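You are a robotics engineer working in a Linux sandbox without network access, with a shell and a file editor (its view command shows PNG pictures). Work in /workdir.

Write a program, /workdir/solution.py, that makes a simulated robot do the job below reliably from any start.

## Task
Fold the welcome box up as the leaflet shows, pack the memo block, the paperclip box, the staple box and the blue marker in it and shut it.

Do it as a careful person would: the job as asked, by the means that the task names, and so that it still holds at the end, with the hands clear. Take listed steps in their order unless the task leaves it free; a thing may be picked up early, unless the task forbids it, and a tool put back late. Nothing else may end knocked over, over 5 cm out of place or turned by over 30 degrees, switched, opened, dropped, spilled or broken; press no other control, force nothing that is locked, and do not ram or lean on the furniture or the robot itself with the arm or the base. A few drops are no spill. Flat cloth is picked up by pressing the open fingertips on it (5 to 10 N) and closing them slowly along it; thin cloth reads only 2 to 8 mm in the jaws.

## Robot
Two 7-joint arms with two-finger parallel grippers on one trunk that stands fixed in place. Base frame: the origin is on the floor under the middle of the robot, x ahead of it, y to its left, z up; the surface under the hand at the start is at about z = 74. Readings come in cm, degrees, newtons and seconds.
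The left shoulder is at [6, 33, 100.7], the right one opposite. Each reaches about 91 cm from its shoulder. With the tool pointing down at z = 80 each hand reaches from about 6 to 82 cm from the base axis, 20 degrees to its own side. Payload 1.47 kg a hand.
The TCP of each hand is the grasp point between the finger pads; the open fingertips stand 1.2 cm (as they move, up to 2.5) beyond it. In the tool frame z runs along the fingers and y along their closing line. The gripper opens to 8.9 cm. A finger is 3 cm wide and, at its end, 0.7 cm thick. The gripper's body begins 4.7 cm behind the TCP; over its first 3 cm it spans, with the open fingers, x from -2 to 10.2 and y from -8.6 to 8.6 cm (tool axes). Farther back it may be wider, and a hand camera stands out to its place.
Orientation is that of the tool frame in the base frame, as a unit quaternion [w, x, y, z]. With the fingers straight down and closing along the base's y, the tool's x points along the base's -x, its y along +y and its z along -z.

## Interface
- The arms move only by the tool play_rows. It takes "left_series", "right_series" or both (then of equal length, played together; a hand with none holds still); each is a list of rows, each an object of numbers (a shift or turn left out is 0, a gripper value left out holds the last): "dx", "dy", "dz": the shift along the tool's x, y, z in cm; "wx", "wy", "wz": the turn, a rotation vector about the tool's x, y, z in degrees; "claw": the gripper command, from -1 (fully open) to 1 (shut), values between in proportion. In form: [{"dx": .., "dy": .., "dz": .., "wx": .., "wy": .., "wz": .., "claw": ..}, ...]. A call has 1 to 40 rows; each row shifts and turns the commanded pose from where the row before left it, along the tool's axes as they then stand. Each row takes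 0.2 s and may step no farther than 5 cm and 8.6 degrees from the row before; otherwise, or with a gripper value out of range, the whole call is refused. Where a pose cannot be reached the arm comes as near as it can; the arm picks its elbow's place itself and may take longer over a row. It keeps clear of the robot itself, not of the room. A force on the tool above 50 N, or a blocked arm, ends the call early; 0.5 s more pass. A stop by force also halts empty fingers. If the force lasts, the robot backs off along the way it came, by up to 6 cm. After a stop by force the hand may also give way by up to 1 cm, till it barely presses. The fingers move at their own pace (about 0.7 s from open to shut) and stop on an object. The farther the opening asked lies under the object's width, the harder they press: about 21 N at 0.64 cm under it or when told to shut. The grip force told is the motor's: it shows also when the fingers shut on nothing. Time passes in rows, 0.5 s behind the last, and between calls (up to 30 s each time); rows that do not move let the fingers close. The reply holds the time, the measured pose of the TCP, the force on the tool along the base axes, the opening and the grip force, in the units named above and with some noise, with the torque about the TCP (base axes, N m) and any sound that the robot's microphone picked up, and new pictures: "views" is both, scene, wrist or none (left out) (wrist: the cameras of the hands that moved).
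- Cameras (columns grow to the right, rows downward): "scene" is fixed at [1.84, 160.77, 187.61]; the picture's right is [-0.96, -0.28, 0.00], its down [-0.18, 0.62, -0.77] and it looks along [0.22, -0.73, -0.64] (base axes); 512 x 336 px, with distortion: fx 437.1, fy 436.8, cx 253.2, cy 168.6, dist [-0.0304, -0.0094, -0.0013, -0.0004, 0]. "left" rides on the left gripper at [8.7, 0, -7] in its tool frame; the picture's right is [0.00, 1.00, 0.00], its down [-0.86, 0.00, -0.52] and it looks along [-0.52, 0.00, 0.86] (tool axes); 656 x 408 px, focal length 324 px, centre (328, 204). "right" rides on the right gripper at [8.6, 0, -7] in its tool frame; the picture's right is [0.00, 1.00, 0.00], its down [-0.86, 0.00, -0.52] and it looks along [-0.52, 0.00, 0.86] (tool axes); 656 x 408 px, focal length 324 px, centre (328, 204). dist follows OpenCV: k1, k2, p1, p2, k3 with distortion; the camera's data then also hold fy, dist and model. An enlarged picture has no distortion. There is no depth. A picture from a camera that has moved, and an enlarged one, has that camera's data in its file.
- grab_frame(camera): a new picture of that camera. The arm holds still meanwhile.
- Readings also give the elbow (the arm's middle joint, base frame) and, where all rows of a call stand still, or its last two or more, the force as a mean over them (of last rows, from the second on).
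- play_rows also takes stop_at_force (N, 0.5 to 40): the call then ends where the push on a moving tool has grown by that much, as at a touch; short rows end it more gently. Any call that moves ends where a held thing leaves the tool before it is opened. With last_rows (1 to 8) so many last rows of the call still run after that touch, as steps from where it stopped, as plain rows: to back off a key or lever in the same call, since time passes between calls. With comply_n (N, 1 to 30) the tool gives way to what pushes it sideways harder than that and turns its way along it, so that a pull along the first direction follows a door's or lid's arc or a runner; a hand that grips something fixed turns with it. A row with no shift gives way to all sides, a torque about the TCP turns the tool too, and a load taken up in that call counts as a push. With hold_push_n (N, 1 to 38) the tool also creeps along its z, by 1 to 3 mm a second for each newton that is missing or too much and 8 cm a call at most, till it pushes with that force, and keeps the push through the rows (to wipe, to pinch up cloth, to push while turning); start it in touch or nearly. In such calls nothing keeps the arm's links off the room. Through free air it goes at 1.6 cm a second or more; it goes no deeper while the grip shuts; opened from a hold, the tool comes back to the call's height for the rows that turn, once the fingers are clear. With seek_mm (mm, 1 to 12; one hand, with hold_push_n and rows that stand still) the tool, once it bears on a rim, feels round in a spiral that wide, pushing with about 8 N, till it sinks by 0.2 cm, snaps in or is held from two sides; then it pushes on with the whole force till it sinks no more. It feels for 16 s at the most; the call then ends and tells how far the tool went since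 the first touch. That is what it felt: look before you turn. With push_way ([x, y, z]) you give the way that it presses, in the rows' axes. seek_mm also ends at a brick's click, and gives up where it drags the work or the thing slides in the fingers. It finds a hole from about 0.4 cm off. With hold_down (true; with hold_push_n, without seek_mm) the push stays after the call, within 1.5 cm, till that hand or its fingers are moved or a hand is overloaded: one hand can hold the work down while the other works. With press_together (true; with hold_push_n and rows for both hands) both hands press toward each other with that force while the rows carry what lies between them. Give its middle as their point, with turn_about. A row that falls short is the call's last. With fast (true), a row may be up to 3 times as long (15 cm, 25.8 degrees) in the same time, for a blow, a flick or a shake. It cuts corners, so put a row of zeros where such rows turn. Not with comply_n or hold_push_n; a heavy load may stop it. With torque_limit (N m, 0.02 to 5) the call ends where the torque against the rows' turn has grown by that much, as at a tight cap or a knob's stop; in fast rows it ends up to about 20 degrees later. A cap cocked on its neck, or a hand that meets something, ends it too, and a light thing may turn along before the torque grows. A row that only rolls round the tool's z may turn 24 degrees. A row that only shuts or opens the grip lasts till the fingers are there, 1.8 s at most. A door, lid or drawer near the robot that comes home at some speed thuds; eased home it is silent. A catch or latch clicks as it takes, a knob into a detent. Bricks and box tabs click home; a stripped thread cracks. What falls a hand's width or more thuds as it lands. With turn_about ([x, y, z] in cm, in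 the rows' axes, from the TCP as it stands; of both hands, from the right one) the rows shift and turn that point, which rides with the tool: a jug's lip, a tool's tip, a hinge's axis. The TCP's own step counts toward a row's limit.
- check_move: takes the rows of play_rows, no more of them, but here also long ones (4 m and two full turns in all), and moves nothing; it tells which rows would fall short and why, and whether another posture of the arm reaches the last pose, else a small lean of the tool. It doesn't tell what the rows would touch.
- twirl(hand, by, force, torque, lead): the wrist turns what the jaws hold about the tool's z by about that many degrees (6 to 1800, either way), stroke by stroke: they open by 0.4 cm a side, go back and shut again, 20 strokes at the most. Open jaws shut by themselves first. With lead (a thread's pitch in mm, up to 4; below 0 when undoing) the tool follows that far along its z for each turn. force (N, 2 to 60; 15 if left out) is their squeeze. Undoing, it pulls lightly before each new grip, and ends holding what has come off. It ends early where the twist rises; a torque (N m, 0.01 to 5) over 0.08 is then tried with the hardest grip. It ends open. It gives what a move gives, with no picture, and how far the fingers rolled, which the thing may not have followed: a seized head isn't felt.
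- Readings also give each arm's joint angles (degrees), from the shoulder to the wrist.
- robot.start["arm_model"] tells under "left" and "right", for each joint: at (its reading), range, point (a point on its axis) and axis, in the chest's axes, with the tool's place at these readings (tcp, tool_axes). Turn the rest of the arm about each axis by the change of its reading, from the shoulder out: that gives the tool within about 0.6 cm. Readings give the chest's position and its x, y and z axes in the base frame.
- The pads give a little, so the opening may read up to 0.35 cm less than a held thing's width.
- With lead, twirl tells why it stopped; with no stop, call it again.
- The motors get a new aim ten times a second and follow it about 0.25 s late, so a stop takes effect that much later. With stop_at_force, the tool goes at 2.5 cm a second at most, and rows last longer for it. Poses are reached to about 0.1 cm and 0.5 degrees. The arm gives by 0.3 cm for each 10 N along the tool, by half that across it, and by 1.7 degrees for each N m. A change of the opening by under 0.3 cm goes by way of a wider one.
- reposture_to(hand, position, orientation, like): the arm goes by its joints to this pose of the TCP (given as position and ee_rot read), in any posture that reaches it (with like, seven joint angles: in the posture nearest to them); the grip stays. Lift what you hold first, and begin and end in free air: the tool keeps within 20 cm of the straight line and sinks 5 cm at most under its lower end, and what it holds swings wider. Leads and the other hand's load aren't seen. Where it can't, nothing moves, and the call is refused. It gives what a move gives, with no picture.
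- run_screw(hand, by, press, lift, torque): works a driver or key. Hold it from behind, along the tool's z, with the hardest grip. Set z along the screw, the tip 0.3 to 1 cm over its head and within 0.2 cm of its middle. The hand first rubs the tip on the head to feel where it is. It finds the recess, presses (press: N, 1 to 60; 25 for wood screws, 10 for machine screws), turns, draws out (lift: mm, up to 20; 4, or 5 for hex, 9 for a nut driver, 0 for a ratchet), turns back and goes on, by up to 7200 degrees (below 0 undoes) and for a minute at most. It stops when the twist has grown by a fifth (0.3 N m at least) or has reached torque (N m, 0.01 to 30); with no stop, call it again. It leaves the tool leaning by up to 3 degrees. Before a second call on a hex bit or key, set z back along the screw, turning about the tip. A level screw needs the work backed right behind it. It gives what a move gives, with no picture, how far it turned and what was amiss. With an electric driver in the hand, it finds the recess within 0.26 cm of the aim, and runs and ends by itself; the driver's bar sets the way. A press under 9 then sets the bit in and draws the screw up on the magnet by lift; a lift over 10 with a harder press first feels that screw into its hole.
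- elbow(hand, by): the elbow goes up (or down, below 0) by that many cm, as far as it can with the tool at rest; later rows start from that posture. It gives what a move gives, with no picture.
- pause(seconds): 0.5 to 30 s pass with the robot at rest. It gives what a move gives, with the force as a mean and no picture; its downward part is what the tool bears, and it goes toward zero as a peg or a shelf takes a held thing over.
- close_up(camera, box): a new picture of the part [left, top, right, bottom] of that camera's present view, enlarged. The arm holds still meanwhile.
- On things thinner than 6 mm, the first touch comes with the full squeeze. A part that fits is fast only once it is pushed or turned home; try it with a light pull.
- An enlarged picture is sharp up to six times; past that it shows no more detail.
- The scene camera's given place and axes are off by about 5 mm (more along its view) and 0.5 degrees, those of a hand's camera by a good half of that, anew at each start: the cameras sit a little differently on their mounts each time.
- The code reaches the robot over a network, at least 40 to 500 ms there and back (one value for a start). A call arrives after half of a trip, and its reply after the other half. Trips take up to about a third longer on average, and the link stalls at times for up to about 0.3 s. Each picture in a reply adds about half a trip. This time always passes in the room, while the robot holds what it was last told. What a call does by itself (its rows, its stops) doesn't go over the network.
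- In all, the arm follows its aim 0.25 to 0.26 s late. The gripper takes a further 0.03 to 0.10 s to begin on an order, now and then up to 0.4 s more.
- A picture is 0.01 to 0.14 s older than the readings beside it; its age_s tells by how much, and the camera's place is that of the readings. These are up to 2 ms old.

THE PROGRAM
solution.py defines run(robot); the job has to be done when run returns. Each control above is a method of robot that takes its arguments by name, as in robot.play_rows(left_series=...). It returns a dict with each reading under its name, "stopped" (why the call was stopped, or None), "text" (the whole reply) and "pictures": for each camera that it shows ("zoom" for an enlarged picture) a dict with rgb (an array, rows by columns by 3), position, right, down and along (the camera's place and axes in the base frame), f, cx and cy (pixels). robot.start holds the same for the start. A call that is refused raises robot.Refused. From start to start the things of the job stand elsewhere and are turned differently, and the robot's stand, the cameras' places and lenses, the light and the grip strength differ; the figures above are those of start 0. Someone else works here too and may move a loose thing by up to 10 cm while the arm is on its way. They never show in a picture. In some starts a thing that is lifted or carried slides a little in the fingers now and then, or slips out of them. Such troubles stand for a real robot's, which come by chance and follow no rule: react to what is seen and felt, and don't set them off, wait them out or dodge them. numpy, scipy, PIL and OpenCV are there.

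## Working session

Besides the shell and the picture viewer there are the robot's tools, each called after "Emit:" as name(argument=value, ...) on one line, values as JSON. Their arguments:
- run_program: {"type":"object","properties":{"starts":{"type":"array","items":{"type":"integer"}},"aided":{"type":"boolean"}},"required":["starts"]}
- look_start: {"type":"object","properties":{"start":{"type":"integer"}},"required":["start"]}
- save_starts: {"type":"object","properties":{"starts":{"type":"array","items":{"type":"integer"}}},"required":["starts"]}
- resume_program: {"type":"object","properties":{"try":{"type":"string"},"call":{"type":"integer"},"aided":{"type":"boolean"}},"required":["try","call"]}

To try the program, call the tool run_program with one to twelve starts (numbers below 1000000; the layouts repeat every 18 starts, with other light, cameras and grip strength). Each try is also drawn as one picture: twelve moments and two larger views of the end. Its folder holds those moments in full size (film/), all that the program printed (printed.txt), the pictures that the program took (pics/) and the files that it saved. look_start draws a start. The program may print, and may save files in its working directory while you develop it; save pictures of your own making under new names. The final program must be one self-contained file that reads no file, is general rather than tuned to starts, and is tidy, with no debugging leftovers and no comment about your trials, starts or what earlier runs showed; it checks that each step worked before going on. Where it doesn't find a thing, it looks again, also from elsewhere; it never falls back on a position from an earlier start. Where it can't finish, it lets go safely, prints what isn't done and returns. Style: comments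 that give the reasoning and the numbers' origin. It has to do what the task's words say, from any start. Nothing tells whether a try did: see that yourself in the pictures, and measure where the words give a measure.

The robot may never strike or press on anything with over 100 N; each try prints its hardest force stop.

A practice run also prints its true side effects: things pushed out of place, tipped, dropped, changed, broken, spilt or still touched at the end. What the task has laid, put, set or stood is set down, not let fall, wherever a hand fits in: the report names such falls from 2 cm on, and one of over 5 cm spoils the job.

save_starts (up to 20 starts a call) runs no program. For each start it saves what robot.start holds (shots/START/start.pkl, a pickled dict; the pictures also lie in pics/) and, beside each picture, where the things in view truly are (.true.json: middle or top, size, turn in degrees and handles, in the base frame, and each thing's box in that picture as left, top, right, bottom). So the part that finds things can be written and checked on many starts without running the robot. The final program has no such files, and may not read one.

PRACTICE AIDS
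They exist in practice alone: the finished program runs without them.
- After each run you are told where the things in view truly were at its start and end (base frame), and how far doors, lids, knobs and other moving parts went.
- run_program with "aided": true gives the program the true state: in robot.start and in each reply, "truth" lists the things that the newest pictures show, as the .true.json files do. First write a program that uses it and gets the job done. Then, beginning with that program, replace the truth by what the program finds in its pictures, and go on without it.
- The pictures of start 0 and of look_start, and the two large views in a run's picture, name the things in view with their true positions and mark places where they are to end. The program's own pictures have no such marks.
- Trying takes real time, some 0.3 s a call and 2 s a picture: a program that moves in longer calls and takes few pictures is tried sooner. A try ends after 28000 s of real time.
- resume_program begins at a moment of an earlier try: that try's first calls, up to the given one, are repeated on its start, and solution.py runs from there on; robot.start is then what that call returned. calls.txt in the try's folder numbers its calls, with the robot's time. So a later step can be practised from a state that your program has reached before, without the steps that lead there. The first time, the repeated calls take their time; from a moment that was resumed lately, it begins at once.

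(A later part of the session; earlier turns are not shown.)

```bash
cd /workdir && wc -l src/*.py && cat mk.sh && cat src/job.py
```

```text
   231 src/bench.py
   144 src/blank.py
    75 src/blank_old1.py
   122 src/dev.py
    40 src/dev_old1.py
    46 src/e1.py
    85 src/e2.py
    90 src/e3.py
   619 src/job.py
   510 src/job_old1.py
   502 src/job_old2.py
   545 src/job_old3.py
   591 src/job_old4.py
   351 src/motion.py
   264 src/motion_old1.py
   331 src/motion_old2.py
   192 src/sight.py
    78 src/things.py
  4816 total
#!/bin/bash
# mk.sh final | mk.sh [extra python] : builds solution.py
cd /workdir; cat src/motion.py src/blank.py src/sight.py src/things.py src/bench.py src/job.py > core.py
if [ "$1" = final ]; then cp core.py solution.py; else (cat core.py src/dev.py; echo "$1") > solution.py; fi
python3 -c "import ast;ast.parse(open('/workdir/solution.py').read())"


# ---------------------------------------------------------------- the job
# A crease keeps only part of a bend, so each is bent well past its angle and held there a while.

SIDES = {-1: "near side", 1: "far side"}    # by the sign of u, which is also the side of the arm that folds it
AS_IT_LIES = np.zeros(1), np.zeros((1, 3))
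WING_CLEARS = 89    # folded less than 88 degrees, a wing's tip comes down on the side wall


class Job(Bench):
    def check(self, arm, name, expected, least):
        """Look at a crease that has been let go."""
        self.box.angle[name] = expected
        self.see(arm)
        require(self.box.angle[name] >= least, f"the {name} stands at only {self.box.angle[name]:.0f} degrees")

    # ------------------------------------------------------------ walls

    @staticmethod
    def edge_pose(edge, inward, R0, opening):
        """The fingers side by side just off a flat panel's edge, one a little ahead; and their leading corners (tool axes)."""
        x = 1.5 * np.sign(inward @ R0[:, 0])
        y = (opening / 2 + 0.3) * np.sign(np.cross(UP, inward) @ R0[:, 1])
        a, b = vec(x, -y, tip_reach(opening)), vec(x, y, tip_reach(opening))
        R = rot_z(5) @ R0
        return (edge + R0 @ vec(0, -y, 0) - 0.7 * inward - R @ a, R, opening), a, b

    def pry(self, arm, edge, inward, R0, opening):
        """Get a purchase on a panel that lies flat.

        One finger presses on the cut edge and lifts it 1 cm by friction while the other stays on the
        table; that one then takes the edge over, and the first comes down beside it.
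        """
        start, a, b = self.edge_pose(edge, inward, R0, opening)
        R = start[1]
        self.move(arm, raised(start, 4), raised(start, 0.4))
        for _ in range(4):
            self.press(arm, -4 * UP, 5)
            if arm.force[2] > 2.5:
                break
        table = arm.pos[2]
        self.move(arm, *[(arm.pos + 0.05 * UP + 0.4 * inward, R, opening)] * 7, push=9 * inward)
        p, path = vec(*arm.p[:2], table + 0.05), []
        roll = np.degrees(0.98 / (opening + 0.6))
        for pivot, axis, angle, rows in ((b, UP, 0, 1), (b, inward, -roll, 6), (a, UP, -11, 6), (b, inward, roll, 3), (b, UP, 6, 3)):
            for _ in range(rows):
                turn = rot(axis, angle / rows)
                p, R = p + R @ pivot - turn @ R @ pivot, turn @ R
                path.append((p, R, opening))
        self.move(arm, *path, push=9 * inward)

    def swing_up(self, arm, name, edge, inward, R0, length, opening, force):
        """Raise a wall to 46 degrees, pressing on its edge with `force`.

        Gives its crease, the fingers' leading point (tool axes), and their pose for any angle of the wall.
        """
        def pose(angle, lean, reach=None):
            """At the edge, which lies 0.7 to 1.2 cm up the fingers, or on the wall's outside at `reach` from the crease."""
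            out, normal = -cos(angle) * inward + sin(angle) * UP, -sin(angle) * inward - cos(angle) * UP
            R = rot(np.cross(inward, UP), lean) @ R0
            p = crease + (reach or length) * out + CARD / 2 * normal
            if not reach:
                p += np.interp(angle, (35, 60), (0.7, 1.2)) * R[:, 2]
            return p - R @ tip, R, opening
        tip, begun = vec(1.5 * np.sign(inward @ R0[:, 0]), 0, tip_reach(opening)), self.box.angle[name]
        self.loose = borne_by(name) if name in SIDES.values() else [name]
        if length * sin(begun) < 1.2:
            self.pry(arm, edge, inward, R0, opening)
            crease = vec(*(arm.pos + arm.ori @ tip + length * inward)[:2], TABLE + CARD / 2)
            require(abs((crease - edge) @ inward - length) < 0.9, f"the fingers missed the {name}'s edge")
            angles = np.linspace(np.degrees(0.9 / length), 46, 14)
        else:
            # An earlier go has left the edge in the air.
            crease, angles = edge + length * inward + CARD / 2 * UP, np.r_[[min(begun, 46)] * 3, np.arange(begun, 46, 2.6)]
            p, R, _ = pose(angles[0], 16)
            self.move(arm, (p - inward + 4 * UP, R, opening), (p - inward, R, opening), (p, R, opening))
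        if begun < 40:
            ahead = (arm.p - arm.pos) @ inward * inward
            path = [pose(a, np.interp(length * sin(a), (0.9, 1.9), (0, 16))) for a in angles]
            self.move(arm, *[(p + ahead, R, w) for p, R, w in path], push=force * inward)
        return crease, tip, pose

    def side_work(self, arm):
        """A side wall's edge, the way inward from it, the tool's axes there, and poses that span the work."""
        inward, R0 = self.box.axes @ vec(-arm.side, 0, 0), self.tool(90 - 90 * arm.side)
        edge = self.box.at(arm.side * (HALF_U + WALL), 3.5 * arm.side)
        leaning = pose_for(edge + 1.5 * UP - inward, rot(np.cross(inward, UP), 16) @ R0, 6.0)
        return edge, inward, R0, [self.edge_pose(edge, inward, R0, 6.0)[0], leaning, pose_for(edge + 7 * inward + 2.5 * UP, R0, 6.0)]

    def fold_sides(self):
        """The near wall comes first if it can be reached, as the far one is close to the leaflet; by it the box can then be moved."""
        while flat := [arm for arm in (self.right, self.left) if self.box.angle[SIDES[arm.side]] < 75]:
            arm = flat[len(self.shunned) % len(flat)]
            paths = [self.side_work(arm)[3]] if len(flat) == 1 else []
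            self.steady(self.other(arm), (-arm.side, -6 * arm.side, 30), paths, 36, (-5 * arm.side, 0, 0))
            self.fold_side(arm, SIDES[arm.side])

    def fold_side(self, arm, name):
        """14 s at 147 degrees leave the wall upright."""
        poses = self.side_work(arm)[3]
        self.go(arm, raised(poses[0], 8), poses)
        edge, inward, R0, _ = self.side_work(arm)
        crease, tip, pose = self.swing_up(arm, name, edge, inward, R0, WALL, 6.0, 9)
        path = [pose(a, 16) for a in (54, 61, 68)] + [pose(a, np.interp(a, (75, 100), (16, 0)), 3.9) for a in range(75, 146, 7)]
        self.move(arm, *path, pose(150, 0, 3.9))
        # The arm gives under the wall's push, so the angle is measured and made good.
        for _ in range(2):
            off = arm.pos + arm.ori @ tip - crease
            angle = np.degrees(np.arctan2(off[2], -off @ inward)) + 2.2
            self.shift(arm, 1.5 * (pose(147, 0, 3.9)[0] - pose(angle, 0, 3.9)[0]))
        self.rest(14)
        out = crease - 2.0 * inward + 4 * UP - R0 @ tip, R0, 6.0
        self.move(arm, *[pose(a, 0, 3.9) for a in (135, 120, 105, 90)], out, raised(out, 7))
        # The ears lag behind as the wall rises, and stay bent back.
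        self.box.angle.update(dict.fromkeys(borne_by(name), -22))
        self.check(arm, name, 88, 75)

    # ------------------------------------------------------------ ears

    def ear_pose(self, su, sv, ease, u, v, opening):
        """The leading corner of the inner finger's pad, from the ear's crease (outward is positive).

        The hand leans outward along the wall; `ease` (0 to 1) sets it upright where the arm is cramped.
        """
        lean = 25 - 23 * ease
        R = self.tool(-90 * sv, -lean * sv, 7 * ease)
        point = self.box.at(su * (HALF_U + 0.2 + u), sv * (EAR_V + v), 2.55 + 1.5 * sin(lean))
        return pose_for(point, R, opening, x=-1.5, finger=np.sign(-su * self.box.axes[:, 0] @ R[:, 1]))

    def fold_ears(self, arm):
        """The left arm folds the back ears, the right arm those in front."""
        sv, end = arm.side, "back" if arm is self.left else "front"
        paths = [[self.ear_pose(su, sv, 0.7 * (su < 0 < sv), *at) for at in ((5.2, 3.5, 0), (-2.5, -3, 7))] for su in (-1, 1)]
        if arm is self.right:
            paths += [self.front_poses(), self.roll_poses()]
        self.steady(self.other(arm), (0, -3 * sv, 22), paths, 22)
        for su, name in ((1, f"far {end} ear"), (-1, f"near {end} ear")):
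            if self.box.angle[name] < 75:
                self.fold_ear(arm, name, su, sv)

    def fold_ear(self, arm, name, su, sv):
        """One finger sweeps the ear round; then the jaws squeeze it against its wall, which so takes no load."""
        def corner(*at):
            return self.ear_pose(su, sv, ease, *at)

        def pose(angle, opening):
            thick = np.interp(angle, (60, 90), (0.9, 0))
            return corner(-4.0 * sin(angle) + 0.15 * cos(angle) + thick, 4.0 * cos(angle) + 0.15 * sin(angle), opening)
        wide, tight = 7.0, 1.75
        ease = min((0, 0.35, 0.7, 1), key=lambda e: e + arm.rehearse([self.ear_pose(su, sv, e, 5.2, 3.5, 0)], *AS_IT_LIES)[0][0])
        self.go(arm, raised(corner(5.2, 3.5, 0), 7), [corner(5.2, 3.5, 0), pose(70, wide), pose(140, wide)])
        self.loose = [name]
        self.move(arm, raised(corner(5.2, 3.5, 0), 4), corner(5.2, 3.5, 0),
                  *[pose(a, np.interp(a, (0, 50), (0, wide))) for a in range(0, 141, 10)])
        self.move(arm, *[corner(0.15 - tight, -4.0, tight)] * 4, step=0.5)
        self.rest(2)
        self.grip(arm, wide)
        # The ear springs back past the finger; a push outward sets it square.
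        self.move(arm, corner(-0.25 - wide, -4.0, wide), *[corner(1.0 - wide, -4.0, wide)] * 2, step=0.7)
        self.shift(arm, 7 * UP)
        self.check(arm, name, 90, 75)

    # ------------------------------------------------------------ front wall

    def front_poses(self):
        box = self.box
        return [self.edge_pose(box.at(0, -INNER_END), box.axes[:, 1], self.tool(90), 4.5)[0],
                pose_for(box.at(0, -9, 3), self.tool(90, 16), 4.5)]

    def inner_finger(self, v, z, lean, opening):
        """The jaws across the front wall, with the tip of the inner finger's pad at (v, z)."""
        R = self.tool(180, lean)
        return pose_for(self.box.at(0, v, z), R, opening, finger=np.sign(self.box.axes[:, 1] @ R[:, 1]))

    def upright_pose(self, wall):
        """The inner finger behind the front wall's 10.5 cm strip while that stands at this angle."""
        return self.inner_finger(-HALF_V - 10.5 * cos(wall) - 0.8, 10.5 * sin(wall) - 1.35, np.interp(wall, (50, 85), (15, 40)), 6.5)

    def roll_pose(self, angle):
        """The inner finger on the inner wall, bent over by this angle; from 90 degrees on the outer one backs the front wall."""
        top, lean = min(angle, 90), np.interp(angle, (0, 20, 40, 60, 90, 165), (50, 56, 50, 38, 22, 0))
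        hinge = vec(-HALF_V + 0.7 * sin(top), 5.2 + 0.7 * cos(top))
        along, normal = vec(sin(angle), cos(angle)), vec(-cos(angle), sin(angle))
        v, z = hinge + 3.5 * along + 0.15 * normal
        if angle + lean < 90:
            # Here it is the finger's back, 0.7 cm from its pad, that touches.
            v, z = vec(v, z) + 0.7 * (along - vec(cos(lean), sin(lean)))
        return self.inner_finger(v, z, lean, 6.5 if angle < 70 else (v + 9.3) / cos(lean) + np.interp(angle, (90, 135), (0.7, 0)))

    def roll_poses(self):
        return [self.upright_pose(30), *map(self.roll_pose, (0, 20, 60, 150)), self.inner_finger(-6.3, CARD, 0, 3)]

    def fold_front(self):
        box, arm = self.box, self.right
        rolled = box.angle["wall top"] > 15
        # Only its tabs keep a rolled wall upright.
        if not (rolled and box.angle["front wall"] > 82):
            self.steady(self.left, (0, 3, 22), [self.front_poses(), self.roll_poses()] if not self.held else [], 30, (0, 5, 0))
            if box.angle["front wall"] < 30:
                self.raise_front()
            self.go(arm, raised(self.upright_pose(30), 9), self.roll_poses())
            require(box.angle["front wall"] >= 30, "the front wall hasn't stayed up")
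            self.roll_front(rolled)
            self.latch_front()
        # The front wall now clamps the ears, and they hold the side walls square.
        self.locked = {"front wall": 90, "wall top": 93, "inner wall": 87, **dict.fromkeys(
            ("near side", "far side", "near front ear", "far front ear"), 90)}

    def raise_front(self):
        """Bring the front wall up against the ears; it springs back to about 47 degrees."""
        box, arm = self.box, self.right
        self.go(arm, raised(self.front_poses()[0], 8), self.front_poses())
        inward = box.axes[:, 1]
        pose = self.swing_up(arm, "front wall", box.at(0, -INNER_END), inward, self.tool(90), 10.5, 4.5, 3.5)[2]
        self.move(arm, *[pose(a, 16) for a in (50, 55, 60, 65, 70)], *[pose(a, 16, 8.5) for a in (76, 82, 88, 94)])
        self.rest(5)
        self.shift(arm, -10 * inward, step=1.5)
        self.shift(arm, 6 * UP)
        box.angle["front wall"] = 47

    def roll_front(self, again):
        """Set the wall upright and roll its upper part over the ears, down into the box."""
        arm = self.right
        if again:
            # The strip has sprung open as a hook, and leans outward: take it between the fingers.
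            p, R, opening = self.roll_pose(75)
            start = p - 4 * self.box.axes[:, 1], R, opening
            self.move(arm, raised(start, 6), start, step=2)
        else:
            self.move(arm, self.upright_pose(30))
            self.move(arm, *map(self.upright_pose, range(35, 86, 5)), self.roll_pose(0), step=1)
        self.loose, self.heard = ["front wall", "wall top", "inner wall"], ""
        self.box.angle.update({"front wall": 55, "wall top": 50, "inner wall": 25})
        self.move(arm, *map(self.roll_pose, (75, 90) if again else (10, 20, 30, 40, 50, 60, 75, 90)), step=0.4, turn=3)
        self.move(arm, *map(self.roll_pose, (105, 120, 135, 150)), step=0.3, turn=2)

    def latch_front(self):
        """Pinch the two layers together, then press on the rim till both tabs click into their slots."""
        def jaws(width, z=0.45):
            return self.inner_finger(-9.3 + width, z, 0, width)
        arm, R = self.right, self.tool(180)
        self.move(arm, jaws(3.1, 1.2), jaws(3.1), step=0.3, turn=3)
        self.move(arm, *[jaws(width) for width in (2.6, 2.2, 1.8, 1.4, 1.0) for _ in range(3)])
        self.pinch(arm, "inner wall")
        rim = vec(*arm.pos[:2], TABLE + RIM)
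        self.grip(arm, 2.5)
        self.move(arm, pose_for(rim + UP, R, 2.5), *[pose_for(rim + UP, R, 0)] * 3)
        for u in (0, -5.3, 5.3):
            if self.heard.count("click") < 2:
< truncated lines 276-353 >
..."Twist the wing up between the fingers; then, as the hand has no room for more, squeeze it onto the lid."""
        def twist(fold, opening=0.0):
            return self.on_panel(box.posed({name: fold}), name, s, 22, vec(s * (WING_U + 2.2), 28.4, CARD / 2), CARD)[:2] + (opening,)

        def squeeze(fold):
            """One finger on the wing's outside, r from its crease; at the end the other backs the lid."""
            r = np.interp(fold, (75, 125), (2.7, 3.4))
            inward, depth = -r * cos(fold) - 0.15 * sin(fold), r * sin(fold) - 0.15 * cos(fold)
            opening = depth + np.interp(fold, (100, 135, 163), (2.5, 0.25, -0.25))
            return self.on_panel(box, "lid", s, 33, vec(s * (WING_U - inward), 28.3, CARD / 2 + depth), opening, finger=1)

        def poses():
            return [backed(twist(begun, 7.5), 9), twist(begun, 7.5), twist(60), twist(125), twist(60), squeeze(50), squeeze(163)]
        box, arm, name = self.box, self.left, "far wing" if s > 0 else "near wing"
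        begun = box.angle[name]
        if begun >= WING_CLEARS:
            return
        self.steady(self.right, spot, [poses()], 30 if spot is IN_MIDDLE else 20)
        self.go(arm, poses()[0], poses()[1:])
        self.loose = [name]
        self.move(arm, backed(twist(begun, 7.5), 8), twist(begun, 7.5), step=2)
        self.pinch(arm, name)
        self.move(arm, *map(twist, np.arange(begun, 127, 5)))
        self.rest(2)
        self.move(arm, *map(twist, range(125, 69, -5)))
        self.grip(arm, 2.5)
        self.move(arm, backed(twist(70, 2.5), 5), step=1.5)
        self.move(arm, backed(squeeze(50), 5), squeeze(50), step=2)
        self.move(arm, *map(squeeze, np.linspace(50, 163, 13)[1:]), squeeze(163), step=0.4)
        self.rest(8)
        self.move(arm, *map(squeeze, range(150, 74, -15)), step=0.5)
        self.move(arm, backed(squeeze(75), 7), step=2)
        self.leave(arm)
        self.loose = ["back wall", name]
        self.check(arm, name, 98, WING_CLEARS)

    def fold_flap(self):
        """8 s at 128 degrees leave 75; the rest is done as the flap is tucked in."""
        def pose(fold, opening=0.0):
            return self.flap_pose(box.angle["back wall"], box.angle["lid"], fold, opening)

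        def poses():
            return [backed(pose(begun, 7.5), 8), pose(begun, 7.5), pose(60), pose(128)]
        box, arm = self.box, self.left
        begun = box.angle["flap"]
        if begun >= 65:
            return
        self.steady(self.right, ON_RIM, [poses()], 20)
        self.go(arm, poses()[0], poses()[1:])
        self.loose = ["flap"]
        self.move(arm, pose(begun, 7.5), step=2)
        self.pinch(arm, "flap")
        self.move(arm, *map(pose, np.linspace(begun, 128, 33)))
        self.rest(8)
        self.move(arm, *map(pose, range(128, 74, -4)))
        self.grip(arm, 4)
        self.move(arm, backed(arm.pose, 6))
        self.leave(arm)
        self.check(arm, "flap", 75, 65)

    # ------------------------------------------------------------ packing

    def grasp_pose(self, item, centre, yaw, opening):
        """Upright on a thing; shut, the fingertips are 0.25 cm above the tray's floor.

        The camera is on the side away from the shoulder, where the last joint has room both ways.
        """
        ways = [rot_z(yaw + 90 * item.across + side) @ DOWN for side in (-90, 90)]
        R = max(ways, key=lambda R: R[:, 0] @ rot_z(-45) @ (centre - self.right.shoulder))
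        return pose_for(centre + 0.65 * UP, R, item.span)[0], R, opening

    def place_pose(self, item):
        return self.grasp_pose(item, self.box.at(*item.spot[:2]), self.box.yaw + item.spot[2], 0)

    def in_place(self, item):
        return (np.linalg.norm(self.box.local(item.centre)[:2] - item.spot[:2]) < 1.1
                and abs(sin(item.yaw - self.box.yaw - item.spot[2])) < sin(12))

    def ready_to_pack(self, items):
        self.bring(self.right, [self.place_pose(item) for item in items])
        self.leave(self.right)
        self.see(self.right)

    def find(self, item):
        """Look for a thing from where the hand is, then all round from over the tray's side and over the box."""
        def seen():
            return item.find(self.look(arm), (tray + self.box.centre) / 2, np.linalg.norm(tray - self.box.centre) / 2 + 25)
        # The tray stands 35 to 50 cm from the blank's base, beyond its front end.
        arm, tray = self.right, self.home.at(0, -45)
        if seen():
            return
        for point, roll in product((self.home.at(0, -32, 31), self.box.at(0, -6, 31)), (0, 120, -120)):
            if not self.aloft(arm):
                self.move(arm, arm.upright_at(arm.handy(point)))
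            self.reposture(arm, arm.handy(point), roll)
            if seen():
                return
        raise Failed(f"the {item.name} is nowhere to be seen")

    def hover_over(self, item):
        """Stand over a thing and see it from there; gives the pose to grasp it in."""
        arm = self.right
        for _ in range(3):
            centre, yaw = item.centre, item.yaw
            p, R, opening = grasp = self.grasp_pose(item, centre, yaw, item.span + 1.3)
            via = arm.handy(p + 28 * UP)
            self.move(arm, arm.upright_at(via))
            self.travel(arm, via, raised(grasp, 8), [grasp])
            require(item.find(self.look(arm), centre, 14), f"the {item.name} isn't where it was")
            turn = wrap(2 * (item.yaw - yaw)) / 2
            if np.linalg.norm(item.centre - centre) < 2 and abs(turn) < 20:
                return p + item.centre - centre, rot_z(turn) @ R, opening
        raise Failed(f"the pictures of the {item.name} disagree")

    def swing(self, arm, place):
        """The way to above a place in the box: low, but over the walls, and first away from the leaflet.

        The hand turns the way that keeps the last joint off its end.
        """
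        def roll(p, R):
            return wrap(heading(R) + 180 - arm.bearing(p))
        turn = roll(*place[:2]) - roll(arm.p, arm.R) + arm.bearing(place[0]) - arm.bearing(arm.p)
        way, u, path = place[0] - arm.p, self.box.axes[:, 0], []
        early = min(0, way @ u) * u
        for s in np.linspace(0, 1, 21):
            p = arm.p + min(1, s / 0.3) * early + s * (way - early)
            # Half the box and half the marker come to 16.6 cm.
            p[2] = place[0][2] + (6.5 if abs(self.box.local(p)[:2]).max() < 18.5 else 3)
            path.append((p, rot_z(s * turn) @ arm.R, place[2]))
        return path

    def pack(self, item):
        def bear(*path):
            require(self.move(arm, *path, step=2, carrying=True) and arm.width > item.span - 0.5, f"the {item.name} slipped from the fingers")
        arm = self.right
        self.find(item)
        if self.in_place(item):
            return
        grasp = self.hover_over(item)
        if self.in_place(item):
            return
        self.move(arm, raised(grasp, 6))
        # A finger that lands on something stops the hand; the jaws may still reach the thing from there.
        if not self.move(arm, grasp, step=0.4, stop_at_force=4):
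            self.shift(arm, 0.5 * UP)
        self.grip(arm, 0)
        require(abs(arm.width - item.span) < 0.5, f"the fingers missed the {item.name}")
        bear(*self.swing(arm, self.place_pose(item)))
        # The box is loose and may have been moved meanwhile.
        self.follow([self.look(self.left)])
        place = self.place_pose(item)
        bear(raised(place, 6.5), raised(place, 2.5))
        # The thing may have slid in the fingers, so it is set down by feel.
        self.move(arm, raised(place, -0.3), step=0.15, stop_at_force=3, carrying=True)
        self.grip(arm, item.span + 0.8)
        self.shift(arm, 10 * UP)
        require(item.find(self.look(arm), self.box.centre, 14) and self.in_place(item), f"the {item.name} doesn't lie in its place")

    def pack_all(self, items):
        """Pack what isn't in its place. A thing that gives trouble is tried again last, as a neighbour may be in its way."""
        for _ in range(len(items)):
            items.append(items.pop(0))
            self.pack(items[-1])

    # ------------------------------------------------------------ shutting

    def push_pose(self, wall, lid, r=2.3, off=0.0):
        """The shut fingers on the lid's outside, r from its hinge; their slant keeps the hand off the table and the lid."""
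        F, t = self.box.posed({"back wall": wall, "lid": lid}).frame("lid")
        slant = np.interp(wall + lid, (40, 62, 118, 180), (25, 40, 60, 105))
        R = self.tool(180, wall + lid - slant - 90)
        return pose_for(t + F @ vec(0, LID_START + r, -off - 0.65 * abs(cos(slant))), R, 0)

    def tuck_pose(self, lid, flap):
        """One fingertip on the lid and one on the flap, either side of their crease."""
        box = self.box.posed({"back wall": 87, "lid": lid, "flap": flap})
        (F, t), (G, s) = box.frame("lid"), box.frame("flap")
        upper, lower = t + F @ vec(0, LID_END - 2.6, 0), s + G @ vec(0, LID_END + 2.2, 0)
        x, y = box.axes[:, 0], unit(upper - lower)
        return pose_for((upper + lower) / 2, np.c_[x, -y, -np.cross(x, y)], np.linalg.norm(upper - lower))

    def shut(self, items):
        box, arm = self.box, self.right
        if box.angle["back wall"] < 60:
            for s in (1, -1):
                self.fold_wing(s, ON_RIM)
            stages = self.reach_under_lid()
            try:
                self.push_lid(stages)
                self.tuck()
            except Failed as trouble:
                self.let_go(trouble)
        else:
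            self.go(arm, self.lid_pose(11), [self.lid_pose(5.5)])
            self.move(arm, self.lid_pose(5.5), step=0.4, stop_at_force=15)
        self.lift(arm)
        for each in self.arms:
            self.leave(each)
        # An open box has all the edges of a shut one, but its contents show.
        view = self.look(arm)
        if any(item.find(view, box.centre, 10) for item in items):
            box.angle.update({"back wall": 42, "lid": 14})
            self.loose = ["lid", "far wing", "near wing"]
        else:
            box.angle.update({"back wall": 88, "lid": 91, "flap": 88})
            self.loose = ["lid"]
        self.see(arm)
        require(box.angle["back wall"] + box.angle["lid"] >= 175, "the lid isn't down")

    def reach_under_lid(self):
        """Bring the left hand under the lid's far end. Gives the stages of the push: back wall, lid and r."""
        def start():
            return min(box.angle["back wall"], 40), min(box.angle["lid"], 0), 15.5

        def poses():
            return [backed(self.push_pose(*start(), 2), 7), self.push_pose(50, 12), self.push_pose(88, 28), self.push_pose(89, 86)]
        box, arm = self.box, self.left
        self.steady(self.right, ON_RIM, [poses()], 20)
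        self.go(arm, raised(poses()[0], 12), poses())
        self.move(arm, poses()[0], self.push_pose(*start(), 2), step=2)
        # The lid's angle runs ahead by about 10 degrees, as the finger gives.
        return [start(), (47, 17, 15.5), (52, 12, 2.3), (88, 28, 2.3), (89, 42, 2.3), (89, 52, 2.3), (89, 60, 2.3)]

    def push_lid(self, stages):
        """The left hand lifts the lid by its far end, slides down to its hinge, and pushes it over to 140 degrees in all."""
        for before, after in pairwise(stages):
            path = [self.push_pose(*stage) for stage in np.linspace(before, after, 7)[1:]]
            self.move(self.left, *path, step=0.4 if before[2] < 3 else 1, turn=4)
            # The creases push back with up to 8 N; a wing that lands on a wall, with 15.
            require(np.linalg.norm(self.left.force) < 12, "the lid has jammed")

    def lid_pose(self, z):
        """The right hand's inner finger on the lid near its front edge."""
        R = self.tool(180, 12)
        return pose_for(self.box.at(0, -5.6, z), R, 6, finger=np.sign(R[2, 1]))

    def tuck(self):
        """The right hand bends the flap in behind the front wall while both hands bring the lid down."""
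        left, right, front = self.left, self.right, -self.box.axes[:, 1]
        start, off = self.tuck_pose(57, 70), backed(right.pose, 3)
        self.held = None
        self.move(right, off, (off[0] + 5 * front + 3 * UP, self.tool(180, 30), start[2]),
                  (backed(start, 5)[0] + 5 * front, self.tool(180, 15), start[2]), backed(start, 4))
        self.move(right, start, *[self.tuck_pose(62, flap) for flap in (80, 90, 100, 110, 118)], step=0.4)
        for lid in (68, 74, 79, 82.5):
            self.move(left, self.push_pose(89, lid + 3), step=0.4, turn=3)
            self.move(right, self.tuck_pose(lid, 118), step=0.4, turn=3)
            require(np.linalg.norm(right.force) < 15, "the flap has jammed")
        # The flap's edge is behind the rim now, and the finger in front of it makes way.
        self.move(right, self.lid_pose(7.9), step=0.4, turn=3)
        self.move(left, self.push_pose(90, 92), step=0.4, turn=3)
        self.move(right, self.lid_pose(5.5), step=0.4)
        self.shift(left, 5 * UP, step=1)
        self.shift(right, 5 * UP, step=1)

    # ------------------------------------------------------------ the whole

    def attempt(self, step, *arguments):
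        """Do a step, in up to six goes. Before a new go both hands draw back and the box is looked for anew."""
        self.shunned = []
        for go in range(6):
            try:
                if go and self.home:
                    self.survey(14, 30)
                step(*arguments)
                self.loose = []
                return True
            except (Failed, self.robot.Refused) as trouble:
                if isinstance(trouble, OutOfReach):
                    self.shunned.append(self.box.posed())
                self.let_go(trouble)
        return False

    def plan(self):
        """The leaflet's steps in their order. Checking only acts on what has been shifted since it was packed."""
        items = packing_list()
        return [("find the blank", self.calibrate), ("fold the side walls", self.fold_sides),
                ("fold the back ears", self.fold_ears, self.left), ("fold the front ears", self.fold_ears, self.right),
                ("fold the front wall", self.fold_front), ("raise the back wall", self.raise_back),
                ("fold the far wing", self.fold_wing, 1), ("fold the near wing", self.fold_wing, -1),
                ("fold the flap", self.fold_flap), ("set the box for packing", self.ready_to_pack, items),
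                ("pack the four things", self.pack_all, items), ("check them", self.pack_all, items), ("shut the box", self.shut, items)]


def run(robot):
    job = Job(robot)
    plan = job.plan()
    for i, (_, *step) in enumerate(plan):
        if not job.attempt(*step):
            print("Not done: " + "; ".join(title for title, *_ in plan[i:]) + ".")
            return
    print("The box is folded, packed and shut.")
```

```bash
cd /workdir && sed -n 274,356p src/job.py
```

```text
            # The back wall and the lid each sag by 2 degrees. The hand comes 18 degrees steeper, to clear the table.
            return tipped(self.flap_pose(wall - 2, -2, 18, 6.0))
        box, arm, holder, wall = self.box, self.left, self.right, self.box.angle["back wall"]
        self.leave(arm)
        self.hop(holder, grasp())
        self.move(holder, raised(grasp(), 6), grasp())
        self.pinch(holder, "front wall")
        path = [backed(self.flap_pose(8, 0, 18), 7), *[self.flap_pose(a, 14, 0) for a in (4, 45, 88)]]
        self.carry(holder, self.best_place(holder, [holder.pose, self.hold_pose(holder, *IN_MIDDLE)], [path]))
        self.go(arm, raised(backed(at_flap(), 7), 6), [backed(at_flap(), 6), at_flap(), self.flap_pose(45, 14, 0)])
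        level = holder.pose
        require(self.move(holder, tipped(level), turn=2, carrying=True), "the box slipped from the fingers")
        self.move(arm, backed(at_flap(), 6))
        self.move(arm, at_flap(), step=2)
        self.grip(arm, 2)
        self.move(holder, level, turn=2)
        self.grip(holder, 4)
        self.move(arm, self.flap_pose(wall + 4, 20, 4, 2.0), step=1)
        self.pinch(arm, "flap")

    def raise_back(self):
        """Pull the lid up by its flap, keeping it taut so that the bend goes into the back wall's crease and not the lid's."""
        box, arm, holder = self.box, self.left, self.right
        if box.angle["back wall"] >= 25:
            return
        self.take_flap()
        self.loose = ["back wall"]
        # The box hangs by its flap now, so no picture is fitted until it is pressed flat again.
        pose = self.hold_pose(holder, *IN_MIDDLE)
        self.leave(holder)
        self.travel(holder, self.station(holder), raised(pose, 8), [pose])
        self.hold(holder, IN_MIDDLE, 30)
        for low, high in pairwise(np.linspace(box.angle["back wall"] + 4, 88, 4)):
            first = self.flap_pose(low, 14, 0)
            slack = (first[0] - arm.p) @ first[1][:, 2]
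            path = [backed(self.flap_pose(a, 14, 0), slack) for a in np.linspace(low, high, 13)]
            require(self.move(arm, *path, push=-8 * arm.R[:, 2], carrying=True), "the flap slipped from the fingers")
        self.rest(8)
        self.move(arm, *[self.flap_pose(wall, lid, 0) for wall, lid in np.linspace((86, 12), (54, 4), 10)])
        self.grip(arm, 5)
        self.move(arm, backed(arm.pose, 6))
        self.leave(arm)
        box.angle["lid"] = -1.1
        self.check(arm, "back wall", 37, 25)

    @staticmethod
    def on_panel(box, name, s, slant, point, opening, finger=0):
        """The fingers along a panel, pointing at the lid's hinge and slanting toward its middle from side s."""
        F, t = box.frame(name)
        z, x = vec(-s * sin(slant), -cos(slant), 0), vec(-s * cos(slant), sin(slant), 0)
        R = F @ np.c_[x, np.cross(z, x), z]
        return pose_for(t + F @ point, R, opening, x=1.5, finger=finger * np.sign(R[:, 1] @ F[:, 2]))

    def fold_wing(self, s, spot=IN_MIDDLE):
        """Twist the wing up between the fingers; then, as the hand has no room for more, squeeze it onto the lid."""
        def twist(fold, opening=0.0):
            return self.on_panel(box.posed({name: fold}), name, s, 22, vec(s * (WING_U + 2.2), 28.4, CARD / 2), CARD)[:2] + (opening,)

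        def squeeze(fold):
            """One finger on the wing's outside, r from its crease; at the end the other backs the lid."""
            r = np.interp(fold, (75, 125), (2.7, 3.4))
            inward, depth = -r * cos(fold) - 0.15 * sin(fold), r * sin(fold) - 0.15 * cos(fold)
            opening = depth + np.interp(fold, (100, 135, 163), (2.5, 0.25, -0.25))
            return self.on_panel(box, "lid", s, 33, vec(s * (WING_U - inward), 28.3, CARD / 2 + depth), opening, finger=1)

        def poses():
            return [backed(twist(begun, 7.5), 9), twist(begun, 7.5), twist(60), twist(125), twist(60), squeeze(50), squeeze(163)]
        box, arm, name = self.box, self.left, "far wing" if s > 0 else "near wing"
        begun = box.angle[name]
        if begun >= WING_CLEARS:
            return
        self.steady(self.right, spot, [poses()], 30 if spot is IN_MIDDLE else 20)
        self.go(arm, poses()[0], poses()[1:])
        self.loose = [name]
        self.move(arm, backed(twist(begun, 7.5), 8), twist(begun, 7.5), step=2)
        self.pinch(arm, name)
        self.move(arm, *map(twist, np.arange(begun, 127, 5)))
        self.rest(2)
        self.move(arm, *map(twist, range(125, 69, -5)))
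        self.grip(arm, 2.5)
        self.move(arm, backed(twist(70, 2.5), 5), step=1.5)
        self.move(arm, backed(squeeze(50), 5), squeeze(50), step=2)
        self.move(arm, *map(squeeze, np.linspace(50, 163, 13)[1:]), squeeze(163), step=0.4)
```

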